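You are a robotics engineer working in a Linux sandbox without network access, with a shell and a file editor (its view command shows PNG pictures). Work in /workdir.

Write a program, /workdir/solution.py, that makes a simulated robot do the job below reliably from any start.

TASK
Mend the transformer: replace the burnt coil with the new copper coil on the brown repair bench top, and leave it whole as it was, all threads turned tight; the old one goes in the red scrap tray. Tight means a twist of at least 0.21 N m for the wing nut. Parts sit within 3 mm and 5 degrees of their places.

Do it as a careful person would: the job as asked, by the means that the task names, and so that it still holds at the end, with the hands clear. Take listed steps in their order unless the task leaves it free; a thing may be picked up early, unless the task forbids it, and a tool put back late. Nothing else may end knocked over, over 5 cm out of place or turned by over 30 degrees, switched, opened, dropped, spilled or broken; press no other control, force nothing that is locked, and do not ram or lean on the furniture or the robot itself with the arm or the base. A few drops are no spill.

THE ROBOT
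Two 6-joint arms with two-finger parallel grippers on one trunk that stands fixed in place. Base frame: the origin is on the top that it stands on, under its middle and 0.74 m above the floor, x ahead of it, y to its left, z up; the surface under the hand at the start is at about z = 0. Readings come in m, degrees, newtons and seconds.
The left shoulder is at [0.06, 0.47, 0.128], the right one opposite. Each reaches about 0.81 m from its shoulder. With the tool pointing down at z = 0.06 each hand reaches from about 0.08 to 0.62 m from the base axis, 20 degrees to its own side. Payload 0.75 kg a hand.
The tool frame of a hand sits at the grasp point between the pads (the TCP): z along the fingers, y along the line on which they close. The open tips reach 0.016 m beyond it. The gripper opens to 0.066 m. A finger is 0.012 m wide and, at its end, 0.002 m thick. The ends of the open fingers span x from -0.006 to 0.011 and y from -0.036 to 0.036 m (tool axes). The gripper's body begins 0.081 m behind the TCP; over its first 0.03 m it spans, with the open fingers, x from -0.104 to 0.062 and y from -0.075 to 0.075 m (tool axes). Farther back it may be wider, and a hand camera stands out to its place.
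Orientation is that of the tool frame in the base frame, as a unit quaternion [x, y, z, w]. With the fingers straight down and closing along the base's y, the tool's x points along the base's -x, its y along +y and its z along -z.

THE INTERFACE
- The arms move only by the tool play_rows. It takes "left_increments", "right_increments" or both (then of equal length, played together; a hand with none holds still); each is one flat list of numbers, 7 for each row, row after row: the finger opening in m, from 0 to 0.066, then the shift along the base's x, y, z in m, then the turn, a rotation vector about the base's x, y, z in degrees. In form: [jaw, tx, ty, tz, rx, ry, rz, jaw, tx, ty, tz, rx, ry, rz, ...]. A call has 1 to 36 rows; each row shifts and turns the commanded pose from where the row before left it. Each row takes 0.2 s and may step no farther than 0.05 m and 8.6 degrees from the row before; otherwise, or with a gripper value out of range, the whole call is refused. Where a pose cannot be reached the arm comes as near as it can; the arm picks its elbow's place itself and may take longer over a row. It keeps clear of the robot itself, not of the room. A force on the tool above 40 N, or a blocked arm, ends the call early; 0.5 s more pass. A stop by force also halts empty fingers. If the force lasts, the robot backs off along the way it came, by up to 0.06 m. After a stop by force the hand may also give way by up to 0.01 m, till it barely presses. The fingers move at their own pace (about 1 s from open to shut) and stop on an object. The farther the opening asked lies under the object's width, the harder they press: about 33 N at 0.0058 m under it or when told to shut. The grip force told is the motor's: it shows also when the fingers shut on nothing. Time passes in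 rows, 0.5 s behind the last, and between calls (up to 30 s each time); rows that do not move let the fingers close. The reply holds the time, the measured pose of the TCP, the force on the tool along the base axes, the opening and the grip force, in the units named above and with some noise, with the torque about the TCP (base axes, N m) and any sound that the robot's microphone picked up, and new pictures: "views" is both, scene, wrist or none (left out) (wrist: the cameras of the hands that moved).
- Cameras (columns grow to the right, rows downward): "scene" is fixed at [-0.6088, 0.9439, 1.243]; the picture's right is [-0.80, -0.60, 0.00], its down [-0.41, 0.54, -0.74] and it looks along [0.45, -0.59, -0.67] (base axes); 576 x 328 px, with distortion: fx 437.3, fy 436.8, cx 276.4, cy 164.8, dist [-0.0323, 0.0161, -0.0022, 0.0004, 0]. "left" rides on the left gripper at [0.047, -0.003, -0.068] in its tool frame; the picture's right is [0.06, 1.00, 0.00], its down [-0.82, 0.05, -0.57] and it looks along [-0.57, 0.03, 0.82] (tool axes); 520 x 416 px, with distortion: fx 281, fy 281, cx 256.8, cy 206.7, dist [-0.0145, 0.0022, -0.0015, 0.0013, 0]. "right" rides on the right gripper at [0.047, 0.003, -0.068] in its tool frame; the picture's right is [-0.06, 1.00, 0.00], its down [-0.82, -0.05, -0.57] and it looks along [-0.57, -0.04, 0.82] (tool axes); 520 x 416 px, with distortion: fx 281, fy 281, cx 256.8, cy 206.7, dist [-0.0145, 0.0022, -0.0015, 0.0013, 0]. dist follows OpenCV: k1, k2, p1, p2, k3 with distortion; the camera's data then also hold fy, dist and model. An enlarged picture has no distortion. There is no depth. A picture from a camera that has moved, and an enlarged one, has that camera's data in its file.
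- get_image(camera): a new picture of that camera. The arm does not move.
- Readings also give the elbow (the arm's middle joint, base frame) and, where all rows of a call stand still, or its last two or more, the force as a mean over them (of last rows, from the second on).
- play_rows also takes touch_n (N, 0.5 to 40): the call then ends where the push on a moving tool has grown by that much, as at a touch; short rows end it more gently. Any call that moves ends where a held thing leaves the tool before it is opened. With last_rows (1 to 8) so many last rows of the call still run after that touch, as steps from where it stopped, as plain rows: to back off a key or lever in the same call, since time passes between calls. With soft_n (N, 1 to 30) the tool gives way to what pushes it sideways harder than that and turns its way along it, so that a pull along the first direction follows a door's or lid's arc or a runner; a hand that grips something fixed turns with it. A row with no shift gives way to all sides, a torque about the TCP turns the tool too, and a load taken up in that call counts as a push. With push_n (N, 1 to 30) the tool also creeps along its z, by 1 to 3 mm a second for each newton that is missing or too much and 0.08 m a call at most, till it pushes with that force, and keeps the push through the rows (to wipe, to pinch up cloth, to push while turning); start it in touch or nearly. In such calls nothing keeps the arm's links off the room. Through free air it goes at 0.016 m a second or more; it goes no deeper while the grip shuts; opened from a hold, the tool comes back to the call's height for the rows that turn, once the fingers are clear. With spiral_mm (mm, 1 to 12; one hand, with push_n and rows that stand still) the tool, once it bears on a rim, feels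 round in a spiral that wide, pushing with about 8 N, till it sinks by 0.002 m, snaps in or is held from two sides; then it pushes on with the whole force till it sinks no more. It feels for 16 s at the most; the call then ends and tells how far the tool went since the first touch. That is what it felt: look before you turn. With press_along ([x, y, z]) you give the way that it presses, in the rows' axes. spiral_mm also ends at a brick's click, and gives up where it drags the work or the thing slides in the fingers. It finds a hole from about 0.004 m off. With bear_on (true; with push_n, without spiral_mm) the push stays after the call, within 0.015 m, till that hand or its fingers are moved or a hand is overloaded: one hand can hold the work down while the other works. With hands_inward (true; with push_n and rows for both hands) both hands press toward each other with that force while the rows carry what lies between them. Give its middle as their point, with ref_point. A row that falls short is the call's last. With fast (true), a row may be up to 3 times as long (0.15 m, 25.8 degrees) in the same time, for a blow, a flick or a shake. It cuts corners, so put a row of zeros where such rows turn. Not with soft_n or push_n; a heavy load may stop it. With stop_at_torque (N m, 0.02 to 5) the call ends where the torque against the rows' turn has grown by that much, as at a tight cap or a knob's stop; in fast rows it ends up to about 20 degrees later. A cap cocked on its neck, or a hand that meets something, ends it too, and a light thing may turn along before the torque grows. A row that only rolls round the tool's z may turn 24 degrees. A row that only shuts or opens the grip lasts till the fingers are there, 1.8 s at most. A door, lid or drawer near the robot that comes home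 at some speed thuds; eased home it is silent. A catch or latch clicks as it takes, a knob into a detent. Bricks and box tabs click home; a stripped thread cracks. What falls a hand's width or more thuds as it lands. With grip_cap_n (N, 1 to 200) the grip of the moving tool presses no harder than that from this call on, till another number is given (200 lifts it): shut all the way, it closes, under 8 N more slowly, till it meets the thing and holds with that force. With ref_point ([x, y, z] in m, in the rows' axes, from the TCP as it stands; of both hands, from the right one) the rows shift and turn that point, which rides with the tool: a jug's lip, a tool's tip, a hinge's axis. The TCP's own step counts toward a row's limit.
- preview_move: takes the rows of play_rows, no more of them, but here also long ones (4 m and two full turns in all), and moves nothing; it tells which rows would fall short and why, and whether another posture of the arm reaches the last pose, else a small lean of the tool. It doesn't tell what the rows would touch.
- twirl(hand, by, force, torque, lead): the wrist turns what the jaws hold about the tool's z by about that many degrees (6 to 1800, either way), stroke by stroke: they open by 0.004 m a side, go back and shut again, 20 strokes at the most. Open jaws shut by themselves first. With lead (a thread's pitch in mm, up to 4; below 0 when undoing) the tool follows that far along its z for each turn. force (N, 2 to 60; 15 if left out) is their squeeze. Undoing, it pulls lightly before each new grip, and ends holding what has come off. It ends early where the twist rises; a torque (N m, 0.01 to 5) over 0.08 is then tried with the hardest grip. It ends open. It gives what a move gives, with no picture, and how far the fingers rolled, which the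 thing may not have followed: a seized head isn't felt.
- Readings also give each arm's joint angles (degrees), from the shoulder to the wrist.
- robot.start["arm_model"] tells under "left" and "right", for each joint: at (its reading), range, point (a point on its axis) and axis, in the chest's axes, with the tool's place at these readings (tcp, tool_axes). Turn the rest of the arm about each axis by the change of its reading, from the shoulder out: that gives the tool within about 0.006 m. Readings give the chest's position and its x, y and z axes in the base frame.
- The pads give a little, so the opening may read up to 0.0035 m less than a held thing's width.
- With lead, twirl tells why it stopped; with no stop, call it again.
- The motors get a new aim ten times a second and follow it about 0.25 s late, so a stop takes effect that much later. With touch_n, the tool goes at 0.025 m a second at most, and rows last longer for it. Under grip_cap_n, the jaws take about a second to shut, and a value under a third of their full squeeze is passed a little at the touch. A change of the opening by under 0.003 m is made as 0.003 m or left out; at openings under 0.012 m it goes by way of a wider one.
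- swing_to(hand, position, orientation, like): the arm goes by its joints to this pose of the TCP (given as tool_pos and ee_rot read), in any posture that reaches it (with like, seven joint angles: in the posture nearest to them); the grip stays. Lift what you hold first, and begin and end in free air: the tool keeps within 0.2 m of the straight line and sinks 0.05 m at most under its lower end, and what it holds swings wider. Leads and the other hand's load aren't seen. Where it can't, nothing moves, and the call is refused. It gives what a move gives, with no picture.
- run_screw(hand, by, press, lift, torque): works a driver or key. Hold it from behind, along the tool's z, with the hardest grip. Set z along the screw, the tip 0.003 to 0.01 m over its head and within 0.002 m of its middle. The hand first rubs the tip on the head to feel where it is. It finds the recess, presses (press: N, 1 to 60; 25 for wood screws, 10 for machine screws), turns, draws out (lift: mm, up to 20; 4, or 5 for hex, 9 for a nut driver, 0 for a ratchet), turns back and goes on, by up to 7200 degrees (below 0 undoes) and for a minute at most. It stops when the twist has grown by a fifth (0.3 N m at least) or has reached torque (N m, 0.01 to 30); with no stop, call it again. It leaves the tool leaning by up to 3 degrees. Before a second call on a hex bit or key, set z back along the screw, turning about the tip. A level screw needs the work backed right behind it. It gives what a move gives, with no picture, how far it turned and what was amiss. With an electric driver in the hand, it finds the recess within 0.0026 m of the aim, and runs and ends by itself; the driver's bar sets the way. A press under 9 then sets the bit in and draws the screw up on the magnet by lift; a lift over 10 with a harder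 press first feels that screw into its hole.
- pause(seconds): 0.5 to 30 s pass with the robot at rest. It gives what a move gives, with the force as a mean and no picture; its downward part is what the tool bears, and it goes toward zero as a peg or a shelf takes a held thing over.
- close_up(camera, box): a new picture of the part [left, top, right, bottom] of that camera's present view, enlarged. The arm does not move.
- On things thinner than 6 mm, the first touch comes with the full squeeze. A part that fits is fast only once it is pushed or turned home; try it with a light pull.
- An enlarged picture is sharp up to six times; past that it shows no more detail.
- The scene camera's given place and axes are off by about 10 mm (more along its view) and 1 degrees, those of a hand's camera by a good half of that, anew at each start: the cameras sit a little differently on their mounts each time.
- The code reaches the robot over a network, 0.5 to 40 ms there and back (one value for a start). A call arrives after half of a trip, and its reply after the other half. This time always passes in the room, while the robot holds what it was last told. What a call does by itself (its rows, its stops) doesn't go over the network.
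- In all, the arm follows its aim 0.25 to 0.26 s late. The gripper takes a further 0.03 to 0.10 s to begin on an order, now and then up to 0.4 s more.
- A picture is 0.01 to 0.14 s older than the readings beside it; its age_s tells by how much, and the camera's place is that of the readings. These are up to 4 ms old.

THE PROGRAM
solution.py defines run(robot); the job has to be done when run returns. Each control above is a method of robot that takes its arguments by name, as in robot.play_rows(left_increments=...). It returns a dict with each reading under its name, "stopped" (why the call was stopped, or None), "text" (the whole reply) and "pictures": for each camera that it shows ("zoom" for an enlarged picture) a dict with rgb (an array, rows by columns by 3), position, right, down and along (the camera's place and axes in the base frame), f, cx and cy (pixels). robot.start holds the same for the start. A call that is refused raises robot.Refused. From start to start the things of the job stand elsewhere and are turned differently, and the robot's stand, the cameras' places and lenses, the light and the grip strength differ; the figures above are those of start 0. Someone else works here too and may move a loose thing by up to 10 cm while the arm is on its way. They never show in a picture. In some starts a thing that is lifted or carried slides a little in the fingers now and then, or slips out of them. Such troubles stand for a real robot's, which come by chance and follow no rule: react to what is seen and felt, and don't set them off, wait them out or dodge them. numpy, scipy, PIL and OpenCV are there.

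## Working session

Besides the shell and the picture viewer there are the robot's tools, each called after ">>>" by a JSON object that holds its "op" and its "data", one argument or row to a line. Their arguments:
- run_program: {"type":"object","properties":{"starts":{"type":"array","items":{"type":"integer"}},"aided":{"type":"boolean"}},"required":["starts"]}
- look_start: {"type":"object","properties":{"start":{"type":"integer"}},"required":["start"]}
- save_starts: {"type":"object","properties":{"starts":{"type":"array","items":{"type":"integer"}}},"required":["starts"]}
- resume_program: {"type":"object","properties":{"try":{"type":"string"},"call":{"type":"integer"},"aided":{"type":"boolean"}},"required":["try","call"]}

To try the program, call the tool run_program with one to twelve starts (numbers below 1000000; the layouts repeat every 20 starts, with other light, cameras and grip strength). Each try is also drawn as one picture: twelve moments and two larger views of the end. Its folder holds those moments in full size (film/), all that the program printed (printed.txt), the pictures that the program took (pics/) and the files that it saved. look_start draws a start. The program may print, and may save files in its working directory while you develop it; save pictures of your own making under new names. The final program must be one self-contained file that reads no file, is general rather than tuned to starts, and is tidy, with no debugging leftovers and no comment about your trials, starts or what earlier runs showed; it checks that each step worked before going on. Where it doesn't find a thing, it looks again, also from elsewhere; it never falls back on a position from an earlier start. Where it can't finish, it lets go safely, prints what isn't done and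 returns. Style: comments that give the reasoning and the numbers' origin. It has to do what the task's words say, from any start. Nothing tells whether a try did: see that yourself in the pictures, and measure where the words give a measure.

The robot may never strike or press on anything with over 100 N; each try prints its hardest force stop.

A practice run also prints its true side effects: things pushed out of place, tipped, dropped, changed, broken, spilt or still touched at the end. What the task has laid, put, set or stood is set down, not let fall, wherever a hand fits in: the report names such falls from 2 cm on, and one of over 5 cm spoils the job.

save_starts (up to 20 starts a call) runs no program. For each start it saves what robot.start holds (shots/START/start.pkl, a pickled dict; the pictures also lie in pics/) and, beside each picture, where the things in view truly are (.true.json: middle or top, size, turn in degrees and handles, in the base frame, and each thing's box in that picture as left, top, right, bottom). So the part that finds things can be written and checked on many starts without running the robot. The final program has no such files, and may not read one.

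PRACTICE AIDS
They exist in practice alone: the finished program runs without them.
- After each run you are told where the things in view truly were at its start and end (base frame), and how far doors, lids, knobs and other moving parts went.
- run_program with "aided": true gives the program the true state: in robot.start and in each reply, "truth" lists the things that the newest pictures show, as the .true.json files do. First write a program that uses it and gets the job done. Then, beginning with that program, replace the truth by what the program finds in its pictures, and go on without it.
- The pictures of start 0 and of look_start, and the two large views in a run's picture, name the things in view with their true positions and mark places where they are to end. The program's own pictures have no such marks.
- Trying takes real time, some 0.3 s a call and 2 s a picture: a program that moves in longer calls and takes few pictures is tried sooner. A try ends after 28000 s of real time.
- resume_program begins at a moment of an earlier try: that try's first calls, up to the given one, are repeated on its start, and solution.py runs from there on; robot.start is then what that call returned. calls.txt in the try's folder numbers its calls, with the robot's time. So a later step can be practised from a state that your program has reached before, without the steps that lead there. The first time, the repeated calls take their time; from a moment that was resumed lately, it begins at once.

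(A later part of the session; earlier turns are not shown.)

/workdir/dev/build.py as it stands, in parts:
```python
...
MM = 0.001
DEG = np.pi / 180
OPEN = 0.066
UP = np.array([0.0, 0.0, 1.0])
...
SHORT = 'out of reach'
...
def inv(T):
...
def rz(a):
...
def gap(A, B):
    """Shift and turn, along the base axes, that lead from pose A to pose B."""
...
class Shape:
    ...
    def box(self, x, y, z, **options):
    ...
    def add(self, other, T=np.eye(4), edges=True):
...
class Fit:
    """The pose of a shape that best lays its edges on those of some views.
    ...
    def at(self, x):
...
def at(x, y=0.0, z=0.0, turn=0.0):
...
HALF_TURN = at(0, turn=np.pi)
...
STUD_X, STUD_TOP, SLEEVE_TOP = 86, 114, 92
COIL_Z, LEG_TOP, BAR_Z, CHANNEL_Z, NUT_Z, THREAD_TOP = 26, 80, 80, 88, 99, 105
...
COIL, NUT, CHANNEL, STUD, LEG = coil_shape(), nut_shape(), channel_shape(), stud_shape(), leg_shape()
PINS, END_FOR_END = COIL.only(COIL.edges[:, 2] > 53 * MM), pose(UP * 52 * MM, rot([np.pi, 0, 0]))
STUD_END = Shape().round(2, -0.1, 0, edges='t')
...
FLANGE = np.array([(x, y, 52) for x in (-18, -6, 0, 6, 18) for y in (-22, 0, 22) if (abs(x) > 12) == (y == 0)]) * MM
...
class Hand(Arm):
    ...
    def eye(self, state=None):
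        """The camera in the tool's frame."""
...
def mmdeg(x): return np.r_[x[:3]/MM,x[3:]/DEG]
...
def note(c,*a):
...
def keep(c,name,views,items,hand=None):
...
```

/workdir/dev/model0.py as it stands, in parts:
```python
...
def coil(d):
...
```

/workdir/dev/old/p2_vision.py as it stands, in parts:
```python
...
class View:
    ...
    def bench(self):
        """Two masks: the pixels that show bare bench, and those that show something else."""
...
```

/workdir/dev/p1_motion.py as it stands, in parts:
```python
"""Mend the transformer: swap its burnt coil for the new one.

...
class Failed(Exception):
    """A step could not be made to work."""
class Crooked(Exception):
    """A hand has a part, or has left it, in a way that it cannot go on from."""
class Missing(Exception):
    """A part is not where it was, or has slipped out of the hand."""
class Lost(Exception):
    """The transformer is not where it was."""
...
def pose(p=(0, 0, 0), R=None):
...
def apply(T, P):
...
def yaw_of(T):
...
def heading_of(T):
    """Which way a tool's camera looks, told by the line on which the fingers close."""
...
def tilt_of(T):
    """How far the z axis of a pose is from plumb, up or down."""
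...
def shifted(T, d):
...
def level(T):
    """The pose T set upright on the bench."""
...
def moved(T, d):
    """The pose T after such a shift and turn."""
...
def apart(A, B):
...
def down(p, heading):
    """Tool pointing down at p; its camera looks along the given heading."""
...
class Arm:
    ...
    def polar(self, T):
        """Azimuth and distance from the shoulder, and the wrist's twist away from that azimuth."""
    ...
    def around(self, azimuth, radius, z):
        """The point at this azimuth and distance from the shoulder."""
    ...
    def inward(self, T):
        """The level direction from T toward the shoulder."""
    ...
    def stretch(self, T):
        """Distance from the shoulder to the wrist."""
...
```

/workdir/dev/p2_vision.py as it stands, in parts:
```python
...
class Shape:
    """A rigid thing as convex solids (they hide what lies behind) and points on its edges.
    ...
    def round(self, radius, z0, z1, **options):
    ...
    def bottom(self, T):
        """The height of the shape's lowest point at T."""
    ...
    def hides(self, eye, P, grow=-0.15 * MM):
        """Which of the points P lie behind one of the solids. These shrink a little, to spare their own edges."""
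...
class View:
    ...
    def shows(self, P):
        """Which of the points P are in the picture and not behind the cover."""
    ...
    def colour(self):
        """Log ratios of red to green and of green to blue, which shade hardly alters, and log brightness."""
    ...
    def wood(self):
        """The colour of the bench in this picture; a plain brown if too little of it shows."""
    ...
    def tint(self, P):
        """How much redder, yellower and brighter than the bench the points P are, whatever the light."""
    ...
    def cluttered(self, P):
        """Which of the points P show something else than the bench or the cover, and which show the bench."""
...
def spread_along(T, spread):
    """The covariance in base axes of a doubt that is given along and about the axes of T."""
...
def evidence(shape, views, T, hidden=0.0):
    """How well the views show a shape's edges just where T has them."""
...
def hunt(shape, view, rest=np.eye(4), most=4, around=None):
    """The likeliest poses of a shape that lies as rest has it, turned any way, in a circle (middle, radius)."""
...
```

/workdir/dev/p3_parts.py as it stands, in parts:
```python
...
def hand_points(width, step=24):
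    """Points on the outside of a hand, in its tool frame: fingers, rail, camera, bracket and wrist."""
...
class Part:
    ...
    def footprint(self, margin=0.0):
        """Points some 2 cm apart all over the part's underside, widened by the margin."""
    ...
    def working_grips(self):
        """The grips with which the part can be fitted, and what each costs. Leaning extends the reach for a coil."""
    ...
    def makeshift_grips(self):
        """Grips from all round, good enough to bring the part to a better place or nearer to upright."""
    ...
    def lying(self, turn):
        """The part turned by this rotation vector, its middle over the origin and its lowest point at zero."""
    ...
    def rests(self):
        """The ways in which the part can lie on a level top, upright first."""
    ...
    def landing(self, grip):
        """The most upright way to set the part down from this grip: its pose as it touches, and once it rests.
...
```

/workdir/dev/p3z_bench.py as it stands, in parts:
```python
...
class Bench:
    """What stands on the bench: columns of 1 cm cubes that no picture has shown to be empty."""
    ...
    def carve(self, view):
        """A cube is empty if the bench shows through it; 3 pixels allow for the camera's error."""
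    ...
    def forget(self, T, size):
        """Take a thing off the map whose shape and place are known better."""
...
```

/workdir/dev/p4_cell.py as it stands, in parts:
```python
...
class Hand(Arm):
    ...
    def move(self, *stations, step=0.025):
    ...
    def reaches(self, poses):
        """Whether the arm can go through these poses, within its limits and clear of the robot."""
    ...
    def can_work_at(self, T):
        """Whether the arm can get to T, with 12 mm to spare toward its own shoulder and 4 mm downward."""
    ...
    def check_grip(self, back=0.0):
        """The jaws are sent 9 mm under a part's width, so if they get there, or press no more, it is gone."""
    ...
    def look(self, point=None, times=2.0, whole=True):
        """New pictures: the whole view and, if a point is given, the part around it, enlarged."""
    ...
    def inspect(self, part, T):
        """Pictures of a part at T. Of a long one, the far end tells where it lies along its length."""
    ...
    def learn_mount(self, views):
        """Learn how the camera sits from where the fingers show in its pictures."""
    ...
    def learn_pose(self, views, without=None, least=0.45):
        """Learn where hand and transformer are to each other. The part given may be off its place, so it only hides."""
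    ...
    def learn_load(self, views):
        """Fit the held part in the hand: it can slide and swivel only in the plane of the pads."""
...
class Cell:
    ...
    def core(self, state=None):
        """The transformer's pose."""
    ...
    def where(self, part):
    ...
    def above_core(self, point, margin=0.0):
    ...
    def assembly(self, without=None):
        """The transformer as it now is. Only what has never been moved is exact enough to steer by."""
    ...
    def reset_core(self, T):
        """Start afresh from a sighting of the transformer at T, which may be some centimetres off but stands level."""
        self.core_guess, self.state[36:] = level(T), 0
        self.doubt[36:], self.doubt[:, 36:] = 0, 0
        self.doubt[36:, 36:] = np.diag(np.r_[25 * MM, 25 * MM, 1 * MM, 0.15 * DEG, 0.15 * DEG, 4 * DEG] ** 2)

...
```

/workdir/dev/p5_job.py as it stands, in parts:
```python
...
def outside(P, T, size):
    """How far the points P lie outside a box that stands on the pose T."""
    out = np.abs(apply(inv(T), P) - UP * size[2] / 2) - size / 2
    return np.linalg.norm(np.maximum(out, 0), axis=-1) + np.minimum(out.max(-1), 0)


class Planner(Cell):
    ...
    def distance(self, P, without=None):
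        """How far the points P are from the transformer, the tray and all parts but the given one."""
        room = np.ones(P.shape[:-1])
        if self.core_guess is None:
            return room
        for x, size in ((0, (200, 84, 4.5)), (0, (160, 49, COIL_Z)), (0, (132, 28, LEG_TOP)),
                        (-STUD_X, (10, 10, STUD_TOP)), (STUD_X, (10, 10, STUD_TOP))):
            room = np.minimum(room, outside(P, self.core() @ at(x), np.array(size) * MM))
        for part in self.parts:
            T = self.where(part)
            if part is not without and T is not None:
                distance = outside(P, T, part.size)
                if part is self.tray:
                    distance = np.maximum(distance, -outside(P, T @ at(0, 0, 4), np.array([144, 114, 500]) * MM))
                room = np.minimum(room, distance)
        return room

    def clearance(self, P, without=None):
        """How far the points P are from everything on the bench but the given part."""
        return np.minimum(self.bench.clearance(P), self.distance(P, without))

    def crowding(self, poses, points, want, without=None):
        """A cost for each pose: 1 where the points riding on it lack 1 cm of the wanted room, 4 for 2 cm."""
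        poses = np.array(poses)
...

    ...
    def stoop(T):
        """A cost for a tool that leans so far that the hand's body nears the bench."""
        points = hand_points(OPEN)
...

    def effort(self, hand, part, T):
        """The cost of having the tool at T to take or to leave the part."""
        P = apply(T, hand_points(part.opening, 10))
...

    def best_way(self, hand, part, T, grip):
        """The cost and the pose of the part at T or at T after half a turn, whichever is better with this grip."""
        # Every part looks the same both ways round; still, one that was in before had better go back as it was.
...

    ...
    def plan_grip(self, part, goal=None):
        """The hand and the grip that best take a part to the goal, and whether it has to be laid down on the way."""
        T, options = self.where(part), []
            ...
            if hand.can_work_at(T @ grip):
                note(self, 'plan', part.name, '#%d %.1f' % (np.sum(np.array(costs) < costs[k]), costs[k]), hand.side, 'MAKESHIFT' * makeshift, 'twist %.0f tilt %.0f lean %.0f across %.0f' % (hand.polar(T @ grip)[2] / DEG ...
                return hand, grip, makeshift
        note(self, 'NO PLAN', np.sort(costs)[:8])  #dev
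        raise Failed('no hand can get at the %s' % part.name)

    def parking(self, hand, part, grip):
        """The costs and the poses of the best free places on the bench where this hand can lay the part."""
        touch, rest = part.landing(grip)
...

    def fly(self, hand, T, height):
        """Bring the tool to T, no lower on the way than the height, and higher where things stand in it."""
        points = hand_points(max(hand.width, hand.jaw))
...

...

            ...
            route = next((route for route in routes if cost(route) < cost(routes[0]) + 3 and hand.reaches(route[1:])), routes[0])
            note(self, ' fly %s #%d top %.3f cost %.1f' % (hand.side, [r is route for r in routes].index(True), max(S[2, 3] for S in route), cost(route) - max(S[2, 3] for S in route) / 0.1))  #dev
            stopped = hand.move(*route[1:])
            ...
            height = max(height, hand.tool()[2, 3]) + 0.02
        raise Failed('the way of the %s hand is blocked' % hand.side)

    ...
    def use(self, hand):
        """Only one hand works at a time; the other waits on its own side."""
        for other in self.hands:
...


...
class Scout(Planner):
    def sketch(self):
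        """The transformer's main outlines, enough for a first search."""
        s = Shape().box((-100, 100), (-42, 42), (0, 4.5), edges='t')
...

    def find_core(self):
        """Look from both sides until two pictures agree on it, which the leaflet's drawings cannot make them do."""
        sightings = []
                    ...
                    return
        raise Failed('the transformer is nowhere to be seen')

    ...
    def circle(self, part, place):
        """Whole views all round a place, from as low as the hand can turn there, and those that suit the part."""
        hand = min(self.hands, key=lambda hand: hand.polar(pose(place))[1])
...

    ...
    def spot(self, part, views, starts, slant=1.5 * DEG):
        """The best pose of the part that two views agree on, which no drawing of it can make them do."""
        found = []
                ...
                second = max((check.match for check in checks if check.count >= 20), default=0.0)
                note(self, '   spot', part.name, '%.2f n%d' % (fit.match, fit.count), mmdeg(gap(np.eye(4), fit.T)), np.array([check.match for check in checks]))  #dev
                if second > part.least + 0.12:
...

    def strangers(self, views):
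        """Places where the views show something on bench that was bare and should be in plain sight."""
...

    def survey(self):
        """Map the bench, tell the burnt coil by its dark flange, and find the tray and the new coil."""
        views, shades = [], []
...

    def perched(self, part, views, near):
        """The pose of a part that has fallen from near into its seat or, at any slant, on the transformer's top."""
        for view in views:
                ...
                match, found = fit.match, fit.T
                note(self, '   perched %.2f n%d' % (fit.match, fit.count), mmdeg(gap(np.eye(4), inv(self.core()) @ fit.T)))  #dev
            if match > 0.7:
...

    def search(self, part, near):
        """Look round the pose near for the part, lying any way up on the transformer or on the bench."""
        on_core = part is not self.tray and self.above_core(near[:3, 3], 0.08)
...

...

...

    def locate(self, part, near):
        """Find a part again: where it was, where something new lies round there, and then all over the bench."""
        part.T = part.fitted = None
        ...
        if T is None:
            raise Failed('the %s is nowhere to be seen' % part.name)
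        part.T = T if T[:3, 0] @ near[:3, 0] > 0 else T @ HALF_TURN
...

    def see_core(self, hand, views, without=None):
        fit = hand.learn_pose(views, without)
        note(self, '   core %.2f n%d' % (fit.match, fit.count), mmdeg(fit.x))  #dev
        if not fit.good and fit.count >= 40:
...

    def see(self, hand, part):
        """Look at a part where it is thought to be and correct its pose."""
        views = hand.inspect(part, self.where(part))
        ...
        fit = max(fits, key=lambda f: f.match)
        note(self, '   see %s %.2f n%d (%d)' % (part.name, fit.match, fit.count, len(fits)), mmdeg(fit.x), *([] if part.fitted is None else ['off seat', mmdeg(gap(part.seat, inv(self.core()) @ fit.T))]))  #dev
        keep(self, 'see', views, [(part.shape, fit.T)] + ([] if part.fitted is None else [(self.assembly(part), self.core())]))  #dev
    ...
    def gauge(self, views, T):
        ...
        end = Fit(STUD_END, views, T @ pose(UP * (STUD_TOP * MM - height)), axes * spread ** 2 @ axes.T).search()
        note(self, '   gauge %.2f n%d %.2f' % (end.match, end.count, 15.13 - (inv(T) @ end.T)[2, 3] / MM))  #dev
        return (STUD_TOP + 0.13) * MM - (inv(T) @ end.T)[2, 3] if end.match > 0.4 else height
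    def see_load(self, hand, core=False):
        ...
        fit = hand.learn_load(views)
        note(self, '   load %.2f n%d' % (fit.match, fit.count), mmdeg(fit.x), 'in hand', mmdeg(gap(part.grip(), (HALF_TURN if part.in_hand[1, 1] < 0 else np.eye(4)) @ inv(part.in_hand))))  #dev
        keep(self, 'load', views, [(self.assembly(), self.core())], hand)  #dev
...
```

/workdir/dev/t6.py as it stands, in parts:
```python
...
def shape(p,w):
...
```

```bash
cd /workdir; cat > /tmp/p5a.py <<'EOF'


# ---------------------------------------------------------------- planning
#
# Grips, places and ways are chosen by costs. Each term is the square of how far something goes
# beyond what is comfortable, in units of what is a slight drawback: 1 is slight, 100 is out.

# A height for loads that clears the studs by 2 cm.
SAFE = 0.135


def excess(x):
    return np.maximum(x, 0) ** 2


def outside(P, T, size):
    """How far the points P lie outside a box that stands on the pose T."""
    out = np.abs(apply(inv(T), P) - UP * size[2] / 2) - size / 2
    return np.linalg.norm(np.maximum(out, 0), axis=-1) + np.minimum(out.max(-1), 0)


class Planner(Cell):
    """Chooses hands, grips, places and ways that keep clear of everything."""

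    def distance(self, P, without=None):
        """How far the points P are from the transformer, the tray and all parts but the given one."""
        room = np.ones(P.shape[:-1])
        if self.core_guess is None:
            return room
        # Base plate, lower yoke, legs and studs.
        for x, size in ((0, (200, 84, 4.5)), (0, (160, 49, COIL_Z)), (0, (132, 28, LEG_TOP)),
                        (-STUD_X, (10, 10, STUD_TOP)), (STUD_X, (10, 10, STUD_TOP))):
            room = np.minimum(room, outside(P, self.core() @ at(x), np.array(size) * MM))
        for part in self.parts:
            T = self.where(part)
            if part is not without and T is not None:
                distance = outside(P, T, part.size)
                if part is self.tray:
                    hollow = outside(P, T @ at(0, 0, 4), np.array([144, 114, 500]) * MM)
                    distance = np.maximum(distance, -hollow)
                room = np.minimum(room, distance)
        return room

    def clearance(self, P, without=None):
        """How far the points P are from everything on the bench but the given part."""
        return np.minimum(self.bench.clearance(P), self.distance(P, without))

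    def crowding(self, poses, points, want, without=None):
        """A cost for each pose: 1 where the points riding on it lack 1 cm of the wanted room, 4 for 2 cm."""
        poses = np.array(poses)
        P = points @ poses[:, :3, :3].transpose(0, 2, 1) + poses[:, None, :3, 3]
        return excess((want - self.clearance(P, without).min(1)) / 0.01)

    @staticmethod
    def strain(hand, T):
        """A cost for an arm that is near a limit at T or once it has lifted a part from there."""
        _, radius, twist = hand.polar(T)
        stretched = (hand.stretch(pose([*T[:2, 3], 0.19], T)) - 0.555) / 0.02
        folded = (0.22 - radius) / 0.05
        # The last joint ends at 175 degrees.
        twisted, at_stop = (abs(twist) - 70 * DEG) / (50 * DEG), (abs(twist) - 150 * DEG) / (3 * DEG)
        # A tool that leans away from the shoulder straightens the wrist, whose first and last axes then fall together.
        straight = (T[:2, 2] @ -hand.inward(T)[:2] - 0.3) / 0.08
        return excess(np.array([stretched, folded, twisted, at_stop, straight])).sum()

    @staticmethod
    def stoop(T):
        """A cost for a tool that leans so far that the hand's body nears the bench."""
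        points = hand_points(OPEN)
        body = apply(T, points[points[:, 2] < -0.04])
        return (excess((0.018 - body[:, 2].min()) / 0.005) + excess((tilt_of(T) - 45 * DEG) / DEG)
                + 1e4 * (T[2, 2] > 0))

    def effort(self, hand, part, T):
        """The cost of having the tool at T to take or to leave the part."""
        P = apply(T, hand_points(part.opening, 10))
        known, mapped = self.distance(P, part).min(), self.bench.clearance(P).min()
        # The map errs by a centimetre on the safe side, but what is known to be in the way is in the way.
        return (excess((0.02 - min(known, mapped)) / 0.01) + excess(-mapped / 0.002)
                + excess((0.005 - known) / 0.0006) + self.strain(hand, T) + self.stoop(T))

    def best_way(self, hand, part, T, grip):
        """The cost and the pose of the part at T or at T after half a turn, whichever is better with this grip."""
        # Every part is the same both ways round; still, one that was in before had better go back as it was.
        ways = [(self.effort(hand, part, S @ grip) + extra, S)
                for S, extra in ((T, 0.0), (T @ HALF_TURN, 8.0 * part.long))]
        return min(ways, key=lambda way: way[0])

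    @staticmethod
    def facing(hand, T, grip, twist):
        """T or T after half a turn, whichever gives the wrist more nearly this twist with this grip."""
        return min(T, T @ HALF_TURN, key=lambda S: abs(hand.polar(S @ grip)[2] - twist))

    def grip_options(self, hand, part, goal):
        """The grips with which this hand might take the part: what each will cost later on, and if it is makeshift."""
        T = self.where(part)
        parking = self.parking(hand, part, part.grip())[0][0]
        onward = [(cost + (parking if goal is None else self.best_way(hand, part, goal, grip)[0]), grip)
                  for grip, cost in part.working_grips()]
        toppled = excess((tilt_of(T) - 20 * DEG) / (5 * DEG)) + 1e4 * (T[2, 2] < 0)
        for cost, grip in onward:
            yield cost + toppled, grip, False
        if part.fitted is not None:
            return
        detour = 15 + parking + min(cost for cost, _ in onward)
        for grip, cost in part.makeshift_grips():
            tool = T @ grip
            if tool[2, 2] < -0.65:
                touch, rest = part.landing(grip)
                # With each detour it matters more that the next one leaves the part upright.
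                cost += 8 * (1 + part.detours) * (1 - rest[2, 2]) + (tilt_of(inv(rest) @ touch) / (20 * DEG)) ** 2
                # The jaws had better close along a level line, above all on a nut, which is so low.
                cost += (tilt_of(tool) / (35 * DEG)) ** 2 + (tool[2, 1] / (0.15 if part.shape is NUT else 0.4)) ** 2
                yield detour + cost + self.stoop(touch @ grip), grip, True

    def plan_grip(self, part, goal=None):
        """The hand and the grip that best take a part to the goal, and whether it has to be laid down on the way."""
        T, options = self.where(part), []
        for hand in self.hands:
            for cost, grip, makeshift in self.grip_options(hand, part, goal):
                misses = sum(np.abs(T @ grip - S).max() < 0.15 for S in part.missed)
                options.append((cost + self.effort(hand, part, T @ grip) + 10 * misses, hand, grip, makeshift))
        options.sort(key=lambda option: option[0])
        for cost, hand, grip, makeshift in options[:60]:
            if cost > 120:
                break
            self.use(hand)
            if hand.can_work_at(T @ grip):
                note(self, 'plan', part.name, '#%d %.1f' % (sum(o[0] < cost for o in options), cost), hand.side, 'MAKESHIFT' * makeshift, 'twist %.0f tilt %.0f lean %.0f across %.0f' % (hand.polar(T @ grip)[2] / DEG, tilt_of(T @ grip) / DEG, np.arccos(-grip[2, 2]) / DEG, heading_of(grip) / DEG), 'others', [round(float(min([o[0] for o in options if o[1] is h and o[3] == m], default=-1)), 1) for m in (0, 1) for h in self.hands])  #dev
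                return hand, grip, makeshift
        note(self, 'NO PLAN', np.array([o[0] for o in options[:8]]))  #dev
        raise Failed('no hand can get at the %s' % part.name)

    def parking(self, hand, part, grip):
        """The costs and the poses of the best free places on the bench where this hand can lay the part."""
        touch, rest = part.landing(grip)
        tool, spots, costs = touch @ grip, [], []
        for twist in np.arange(-100, 101, 25) * DEG:
            turn = twist - heading_of(tool)
            # Neither this grip nor the next one, on a part that still lies, should lean away from the shoulder.
            outward = rz(turn)[0] @ np.c_[tool[:3, 2], -rest[:3, 2]]
            awkward = 0.3 * twist ** 2 + excess((outward - 0.1) / 0.15).sum()
            for azimuth in np.arange(-95, 96, 4) * DEG - hand.sign * np.pi / 2:
                R = rz(azimuth + turn)
                for radius in np.arange(0.22, 0.47, 0.02):
                    spots.append(pose(hand.around(azimuth, radius, 0), R))
                    costs.append(awkward + excess((0.28 - radius) / 0.1))
        # The nearer the transformer, the better the hand knows its own place.
        spots = np.array(spots)
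        costs += np.linalg.norm(spots[:, :3, 3] - self.core()[:3, 3], axis=1) / 0.4
        costs += self.crowding(spots, part.footprint(), 0.045, part)
        best = np.argsort(costs)[:1500]
        spots, costs = spots[best], costs[best]
        costs += self.crowding(spots, apply(tool, hand_points(part.opening)), 0.035, part)
        return [(costs[k], spots[k]) for k in np.argsort(costs)[:40]]

    def fly(self, hand, T, height):
        """Bring the tool to T, no lower on the way than the height, and higher where things stand in it."""
        points = hand_points(max(hand.width, hand.jaw))
        if hand.held:
            load = np.vstack([hand.held.footprint(), hand.held.corners])
            points = np.vstack([points, apply(hand.held.in_hand, load)])

        def cost(route):
            poses = [moved(A, gap(A, B) * s) for A, B in zip(route[1:-2], route[2:-1])
                     for s in np.linspace(0, 1, 2 + int(apart(A, B) / 0.03))] + route[1:2]
            length = sum(apart(A, B) for A, B in zip(route, route[1:]))
            return self.crowding(poses, points, 0.02).max() + max(S[2, 3] for S in route) / 0.1 + length / 2

        for _ in range(3):
            routes = sorted((hand.route(T, height + extra, round_about) for round_about in (False, True)
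                             for extra in np.arange(0, max(0.37 - height, 0.01), 0.03)), key=cost)
            usable = (route for route in routes if cost(route) < cost(routes[0]) + 3 and hand.reaches(route[1:]))
            route = next(usable, routes[0])
            note(self, ' fly %s #%d top %.3f cost %.1f' % (hand.side, [r is route for r in routes].index(True), max(S[2, 3] for S in route), cost(route) - max(S[2, 3] for S in route) / 0.1))  #dev
            stopped = hand.move(*route[1:])
            if hand.held:
                hand.check_grip()
            if not stopped or (stopped == SHORT and apart(hand.tool(), T) < 0.03):
                return
            note(self, 'STOPPED', stopped)  #dev
            # Back off and try a higher way.
            hand.move(shifted(hand.tool(), 0.03 * (hand.inward(hand.tool()) + UP)))
            height = max(height, hand.tool()[2, 3]) + 0.02
        raise Failed('the way of the %s hand is blocked' % hand.side)

    def rest(self, hand):
        """Take the hand up and toward its own shoulder, clear of the work and of the other hand."""
        T = down([0.14, hand.sign * 0.28, 0.24], -hand.sign * 75 * DEG)
        if apart(hand.tool(), T) > 0.075:
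            self.fly(hand, T, 0.2)

    def use(self, hand):
        """Only one hand works at a time; the other waits on its own side."""
        for other in self.hands:
            if other is not hand:
                self.rest(other)


# ---------------------------------------------------------------- looking

def overhead(hand):
    """A height from which a hand can look round, above all that is on the map, with a load too."""
    return 0.31 + 0.045 * bool(hand.held)


class Scout(Planner):
    """Finds the things of the job, and finds them again when they have got away."""

    def sketch(self):
        """The transformer's main outlines, enough for a first search."""
        s = Shape().box((-100, 100), (-42, 42), (0, 4.5), edges='t')
        if self.channel.fitted is None:
            return s.box((-78, 78), (-26, 26), (4.5, 78), edges='t')
        return s.box((-80, 80), (-26, 26), (4.5, 78), edges='').box((-100, 100), (-17.5, 17.5), (88, 99), edges='t')

    def find_core(self):
        """Look from both sides until two pictures agree on it, which the leaflet's drawings cannot make them do."""
        sightings = []
        # The viewpoints move over the part of the bench that both hands reach.
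        for x, turn in ((0.16, 88), (0.22, 110), (0.1, 65), (0.28, 85), (0.05, 95), (0.16, 40)):
            fresh = []
            for hand in self.hands:
                self.fly(hand, down([x, hand.sign * 0.26, overhead(hand)], -hand.sign * turn * DEG), 0.31)
                view = hand.look()[0]
                hand.brown = hand.brown or (view.wood[0], 0.05)
                spread = np.r_[8 * MM, 8 * MM, 15 * MM, 4 * DEG, 4 * DEG, 5 * DEG]
                fits = [Fit(self.assembly(), [view], T, spread, apply(T, UP * 0.06)).search()
                        for T in hunt(self.sketch(), view)]
                fit = max(fits, key=lambda f: f.match, default=None)
                note(self, 'sighting', hand.side, [(round(f.match, 2), f.T[:2, 3].round(3).tolist()) for f in fits])  #dev
                keep(self, 'sight', [view], [(self.assembly(), fit.T)] if fit else [])  #dev
                if fit and fit.match > 0.54:
                    fresh.append((fit, hand, view))
                    sightings.append(fit)
            fresh.sort(key=lambda sighting: -sighting[0].match)
            for fit, _, _ in fresh:
                # Before they are calibrated, the hands may differ by some centimetres.
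                if sum(np.linalg.norm(gap(fit.T, other.T)[:2]) < 0.06 for other in sightings) >= 2:
                    # Both ends look alike: x is first taken to the robot's right, and then kept.
                    before = at(0, turn=-np.pi / 2) if self.core_guess is None else self.core()
                    self.reset_core(fit.T if fit.T[:3, 0] @ before[:3, 0] > 0 else fit.T @ HALF_TURN)
                    for _, hand, view in fresh:
                        hand.learn_pose([view], least=0.55)
                    note(self, 'learnt', mmdeg(gap(np.eye(4), self.core())))  #dev
                    return
        raise Failed('the transformer is nowhere to be seen')

    def calibrate(self, hand):
        """Three views of the transformer's near end, at different twists, teach the hand its errors. Returns them."""
        self.use(hand)
        end = np.sign(apply(inv(self.core()), hand.shoulder)[0])
        heading, mounted, good = hand.polar(self.core() @ at(end * 136))[0], False, []
        for x, z, twist in ((136, 200, 0), (86, 170, 80), (86, 170, -80), (110, 190, 40), (110, 190, -40)):
            viewpoint = down((self.core() @ at(end * x, 0, z))[:3, 3], heading + twist * DEG)
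            hand.move(*hand.route(viewpoint, z * MM)[1:])
            views = hand.look()
            if not mounted:
                for side in (-1, 1):
                    views += hand.look(apply(hand.tool(), [0, side * 0.04, 0]), 2, whole=False)
                mounted = hand.learn_mount(views).good
            fit = hand.learn_pose(views[:1], least=0.5)
            note(self, 'pose', mounted, fit.match, mmdeg(fit.x))  #dev
            keep(self, 'cal', views[:1], [(self.assembly(), self.core())])  #dev
            if fit.good:
                good.append(views[0])
            elif not good:
                break
            if mounted and len(good) >= 3:
                return good
        raise Lost()

    def scan(self, hand):
        """Views of the hand's half of the bench: from three places, with the camera turned all round."""
        self.use(hand)
        for x, y, twists in ((0.31, 0.2, (90, 135)), (0.17, 0.25, (135, 45, -45, -135)),
                             (-0.1, 0.25, (-135, -45, 45, 135))):
            p = [x, hand.sign * y, overhead(hand)]
            for twist in twists:
                self.fly(hand, down(p, hand.polar(pose(p))[0] - hand.sign * twist * DEG), p[2])
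                yield hand.look()[0]

    def circle(self, part, place):
        """Whole views all round a place, from as low as the hand can turn there, and those that suit the part."""
        hand = self.nearest(pose(place))
        self.use(hand)
        azimuth, radius, _ = hand.polar(pose(place))
        heights = np.linspace(0.18, 0.33, 6) + 0.045 * bool(hand.held)
        looks = []
        for twist in np.array([0, 75, -75]) * DEG:
            poses = [down(hand.around(azimuth, np.clip(radius, 0.24, 0.46), z), azimuth + twist) for z in heights]
            self.fly(hand, poses[self.crowding(poses, hand_points(OPEN), 0.02).argmin()], 0.18)
            looks.append(hand.look(place if part.shape is NUT else None, 3.0))
            if self.above_core(place, 0.08):
                hand.learn_pose(looks[-1], least=0.55)
        return [look[0] for look in looks], [look[-1] for look in looks]

    def nearest(self, T):
        return min(self.hands, key=lambda hand: hand.polar(T)[1])

    def credible(self, part, T, view):
        """Whether the part can be what the view shows at T: borne by something, no other part, and of its colour."""
        centre = apply(T, part.centre)
        if self.above_core(centre) != (part.shape.bottom(T) > 0.015):
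            return False
        if any(other is not part and other.shape is part.shape and self.where(other) is not None
               and np.linalg.norm(apply(self.where(other), other.centre) - centre) < 0.025 for other in self.parts):
            return False
        if part.shape is COIL and self.upset([view], T):
            return False
        # The tray and copper wire are clearly redder than the bench; a sound flange is paler.
        if part is self.tray:
            return view.tint(apply(T, 0.5 * part.footprint()))[0] > 0.2
        if part is self.new and tilt_of(T) > 45 * DEG:
            return view.tint(apply(T, np.outer([12, 19, 26, 33, 40], UP) * MM) + UP * 0.022)[0] > 0.15
        if part is self.new:
            _, yellow, bright = view.tint(apply(T if T[2, 2] > 0 else T @ END_FOR_END, FLANGE))
            return bright > 0.1 and yellow < 0.1
        return True

    @staticmethod
    def upset(views, T, margin=0.0):
        """Whether a coil seen at T has its pins at the other end. A hidden end counts as a little above chance."""
        return evidence(PINS, views, T @ END_FOR_END, 0.4) > evidence(PINS, views, T, 0.4) + margin

    def spot(self, part, views, starts, slant=1.5 * DEG):
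        """The best pose of the part that two views agree on, which no drawing of it can make them do."""
        found = []
        for view in views:
            for T in starts(view):
                spread = np.r_[6 * MM, 6 * MM, 4 * MM, slant, slant, 8 * DEG]
                fit = part.fit([view], T, spread, apply(T, part.centre), number=600, best=2)
                # Among so many tries chance does better, so the match has to be better too.
                if fit.match < part.least + 0.15 or fit.count < 20 or not self.credible(part, fit.T, view):
                    continue
                centre = apply(fit.T, part.centre)
                others = [other for other in views if other is not view and other.shows(centre[None])[0]]
                others.sort(key=lambda other: np.linalg.norm(other.T[:3, 3] - centre))
                spread[3:] = min(slant, 4 * DEG), min(slant, 4 * DEG), 4 * DEG
                checks = [Fit(part.shape, [other], fit.T, spread, centre).search(600, 2) for other in others[:4]]
                second = max((check.match for check in checks if check.count >= 20), default=0.0)
                note(self, '   spot', part.name, '%.2f n%d' % (fit.match, fit.count), mmdeg(gap(np.eye(4), fit.T)), np.array([check.match for check in checks]))  #dev
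                if second > part.least + 0.12:
                    sunk = excess((-part.shape.bottom(fit.T) - 5 * MM) / 0.02)
                    found.append((fit.match + second - sunk, fit.T))
            if found and max(score for score, _ in found) > 1.55:
                break
        return max(found, key=lambda pair: pair[0])[1] if found else None

    def strangers(self, views):
        """Places where two views show something on bench that was bare and should be in plain sight."""
        # The map's area in steps of 4 mm, fine enough for a nut.
        P = Bench.CORNER + np.stack(np.indices((225, 275, 1)), -1)[:, :, 0] * 0.004 + UP * 3 * MM
        votes = 0
        for view in views:
            odd, bare = view.cluttered(P)
            sight = P[odd] + np.linspace(0, 0.8, 20)[:, None, None] * (view.T[:3, 3] - P[odd])
            odd[odd] = self.clearance(sight).min(0) > 6 * MM
            votes = votes + odd - 1.0 * bare
        labels, n = ndimage.label(votes >= 2)
        return [P[labels == k].mean(0) for k in range(1, n + 1) if np.sum(labels == k) >= 4]

    def shade(self, coil, views):
        """How bright those strips of a fitted coil's flange are that show beside the channel."""
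        channel = Shape().add(CHANNEL, self.where(self.channel))
        P = apply(self.where(coil), FLANGE[np.abs(FLANGE[:, 1]) > 0.02])
        strips = [(view, P[view.shows(P) & ~channel.hides(view.T[:3, 3], P)]) for view in views]
        return np.median([view.tint(strip)[2] for view, strip in strips if len(strip)] or [np.inf])

    def survey(self):
        """Map the bench, tell the burnt coil by its dark flange, and find the tray and the new coil."""
        views, close = [], []
        for hand in self.hands:
            taught = self.calibrate(hand)
            close += taught
            views += taught[:1] + list(self.scan(hand))
        self.burnt = min(self.coils, key=lambda coil: self.shade(coil, close))
        self.burnt.name, self.new.seat = 'burnt coil', self.burnt.seat
        note(self, 'shades', np.array([self.shade(coil, close) for coil in self.coils]))  #dev
        for view in views:
            self.bench.carve(view)
        self.bench.forget(self.core(), np.array([0.2, 0.084]))
        for part in (self.tray, self.new):
            T = self.spot(part, views, lambda view: hunt(part.shape, view, most=3))
            if T is None:
                self.locate(part, self.core())
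            else:
                part.T = level(T)
            self.bench.forget(part.T, part.size)
            note(self, 'found', part.name, mmdeg(gap(np.eye(4), part.T)))  #dev

    def perched(self, part, views, near):
        """The pose of a part that has fallen from near into its seat or, at any slant, on the transformer's top."""
        for view in views:
            view.cover = Shape().add(view.cover).add(self.assembly(), self.core(), edges=False)
        # A long part can only roll about its length there; a coil can hang on a leg any way.
        if part.long:
            top, steps = 88, [(0, 0), (0, 18), (0, -18)]
            turns = [(roll, 0) for roll in (0, 30, -30, 60, -60, 90, -90)]
        else:
            top, steps = 70, [(0, 0), (25, 0), (-25, 0)]
            turns = [(0, 0)] + [(a * turn, b * turn) for turn in (25, 55, 90)
                                for a, b in ((0, 1), (0, -1), (1, 0), (-1, 0))]
        guesses = [self.core() @ part.seat] + [level(near) @ at(*step, top) @ part.lying(np.radians([*turn, 0]))
                                               for step in steps for turn in turns]
        spread = np.r_[9 * MM, 9 * MM, 8 * MM, 13 * DEG, 4 * DEG if part.long else 13 * DEG, 6 * DEG]
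        # The transformer is full of edges, so all the views have to match at once.
        match, found = 0.55, None
        for T in guesses:
            fit = Fit(part.shape, views, T, spread_along(level(near), spread), apply(T, part.centre)).search()
            if fit.match > match and fit.count > 500 and any(self.credible(part, fit.T, view) for view in views):
                match, found = fit.match, fit.T
                note(self, '   perched %.2f n%d' % (fit.match, fit.count), mmdeg(gap(np.eye(4), inv(self.core()) @ fit.T)))  #dev
            if match > 0.7:
                break
        return found

    def search(self, part, near):
        """Look round the pose near for the part, lying any way up on the transformer or on the bench."""
        on_core = part is not self.tray and self.above_core(near[:3, 3], 0.08)
        # Only a nut is small enough to lie flat anywhere on the transformer.
        heights = [0.0, part.seat[2, 3]] if on_core and part.shape is NUT else [0.0]
        place = np.r_[near[:2, 3], heights[-1] * self.above_core(near[:3, 3])]
        wide, close = self.circle(part, place)
        # A thing may be moved by 10 cm; a nut's enlarged views cover less, and the whole ones show the rest.
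        circle = place, 0.045 if part.shape is NUT else 0.13

        def starts(view):
            if heights[-1]:
                yield self.core() @ part.seat
            for rest in part.rests():
                for z in heights:
                    yield from hunt(part.shape, view, shifted(rest, UP * z), 2, circle)

        T = self.perched(part, close, near) if on_core and part.shape is not NUT else None
        if T is None:
            T = self.spot(part, close, starts, 1.5 * DEG if part is self.tray else 8 * DEG)
        keep(self, 'search', close, [] if T is None else [(part.shape, T)])  #dev
        return T, wide

    def locate(self, part, near):
        """Find a part again: where it was, where something new lies round there, and then all over the bench."""
        part.T = part.fitted = None
        T, views = self.search(part, near)
        for hand in [None, *sorted(self.hands, key=lambda hand: hand.polar(near)[1])]:
            if T is None and hand:
                views = list(self.scan(hand))
                if part.shape is not NUT:
                    T = self.spot(part, views, lambda view: hunt(part.shape, view, most=3))
            if T is None:
                places = sorted(self.strangers(views), key=lambda p: np.linalg.norm(p - near[:3, 3]))[:3]
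                note(self, 'strangers', [p.round(3).tolist() for p in places])  #dev
                T = next((T for T, _ in (self.search(part, pose(p, near)) for p in places) if T is not None), None)
        if T is None:
            raise Failed('the %s is nowhere to be seen' % part.name)
        part.T = T if T[:3, 0] @ near[:3, 0] > 0 else T @ HALF_TURN
        if part.seat is not None:
            # It may have fallen on its guide.
            off = inv(self.core() @ part.seat) @ part.T
            if np.hypot(*off[:2, 3]) < 4 * MM and off[2, 2] > np.cos(10 * DEG):
                part.fitted, part.T = part.seat @ off, None
        note(self, 'LOCATED', part.name, part.fitted is not None, mmdeg(gap(np.eye(4), self.where(part))), 'was', mmdeg(gap(np.eye(4), near)))  #dev

    def see_core(self, hand, views, without=None):
        fit = hand.learn_pose(views, without)
        note(self, '   core %.2f n%d' % (fit.match, fit.count), mmdeg(fit.x))  #dev
        if not fit.good and fit.count >= 40:
            keep(self, 'badcore', views, [(self.assembly(), self.core())])  #dev
            raise Lost()

    def see(self, hand, part):
        """Look at a part where it is thought to be and correct its pose."""
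        views = hand.inspect(part, self.where(part))
        if part.fitted is None:
            # What stands upright is as level as the bench; what lies, or is seen at a slant, is less sure to be.
            slant = 1.2 * DEG + 0.1 * min(np.arccos(np.clip(part.T[2, 2], -1, 1)) + tilt_of(hand.T), 50 * DEG)
            spread = np.r_[7 * MM, 7 * MM, 4 * MM, slant, slant, 6 * DEG]
        else:
            self.see_core(hand, views, without=part)
            spread = np.r_[1 * MM, 1 * MM, 1.5 * MM, 0.5 * DEG, 0.5 * DEG, 1 * DEG]
            for view in views:
                view.cover = Shape().add(view.cover).add(self.assembly(without=part), self.core(), edges=False)
        tries = [(0, 1), (0, 0.3)]
        if part.shape is NUT:
            # A nut need not have followed the fingers.
            views, spread[5] = views[1:], 10 * DEG
            tries += [(turn, 1) for turn in (25, -25, 50, -50, 75, -75)]
        fits = []
        for turn, share in tries:
            fits.append(part.fit(views, self.where(part) @ at(0, turn=turn * DEG), share * spread))
            if fits[-1].match > 0.55:
                break
        fit = max(fits, key=lambda f: f.match)
        note(self, '   see %s %.2f n%d (%d)' % (part.name, fit.match, fit.count, len(fits)), mmdeg(fit.x), *([] if part.fitted is None else ['off seat', mmdeg(gap(part.seat, inv(self.core()) @ fit.T))]))  #dev
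        keep(self, 'see', views, [(part.shape, fit.T)] + ([] if part.fitted is None else [(self.assembly(part), self.core())]))  #dev
        if fit.match < part.least:
            raise Missing(part)
        if part is self.new and part.fitted is None and self.upset(views, fit.T, 0.15):
            part.T = fit.T @ END_FOR_END
            raise Crooked(hand)
        if part.fitted is None:
            part.T = fit.T
        elif part.shape is NUT:
            part.fitted = pose([*part.seat[:2, 3], self.gauge(views, fit.T)], rz(yaw_of(inv(self.core()) @ fit.T)))
        else:
            part.fitted = inv(self.core()) @ fit.T

    def gauge(self, views, T):
        """The height of a nut seen at T, from how far the stud's end stands out of it: that is good to 0.1 mm."""
        height = (inv(self.core()) @ T)[2, 3]
        for view in views:
            view.cover = Shape().add(NUT, T)
        spread = spread_along(T, np.r_[0.05 * MM, 0.05 * MM, 1.2 * MM, [0.01 * DEG] * 3])
        end = Fit(STUD_END, views, T @ pose(UP * (STUD_TOP * MM - height)), spread).search()
        note(self, '   gauge %.2f n%d %.2f' % (end.match, end.count, 15.13 - (inv(T) @ end.T)[2, 3] / MM))  #dev
        # The stud's end stands 15.13 mm above the underside of a nut that is home.
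        return (NUT_Z + 15.13) * MM - (inv(T) @ end.T)[2, 3] if end.match > 0.4 else height

    def see_load(self, hand, core=False):
        """Look how the part sits in the hand and, if asked, where the transformer is under it. Returns the view."""
        hand.check_grip()
        part = hand.held
        views = hand.inspect(part, hand.tool() @ part.in_hand)
        fit = hand.learn_load(views)
        note(self, '   load %.2f n%d' % (fit.match, fit.count), mmdeg(fit.x), 'in hand', mmdeg(gap(part.grip(), (HALF_TURN if part.in_hand[1, 1] < 0 else np.eye(4)) @ inv(part.in_hand))))  #dev
        keep(self, 'load', views, [(self.assembly(), self.core())], hand)  #dev
        if core:
            if not fit.good:
                raise Crooked(hand)
            self.see_core(hand, views)
        return views[0]
EOF
```

```text
(no output)
```

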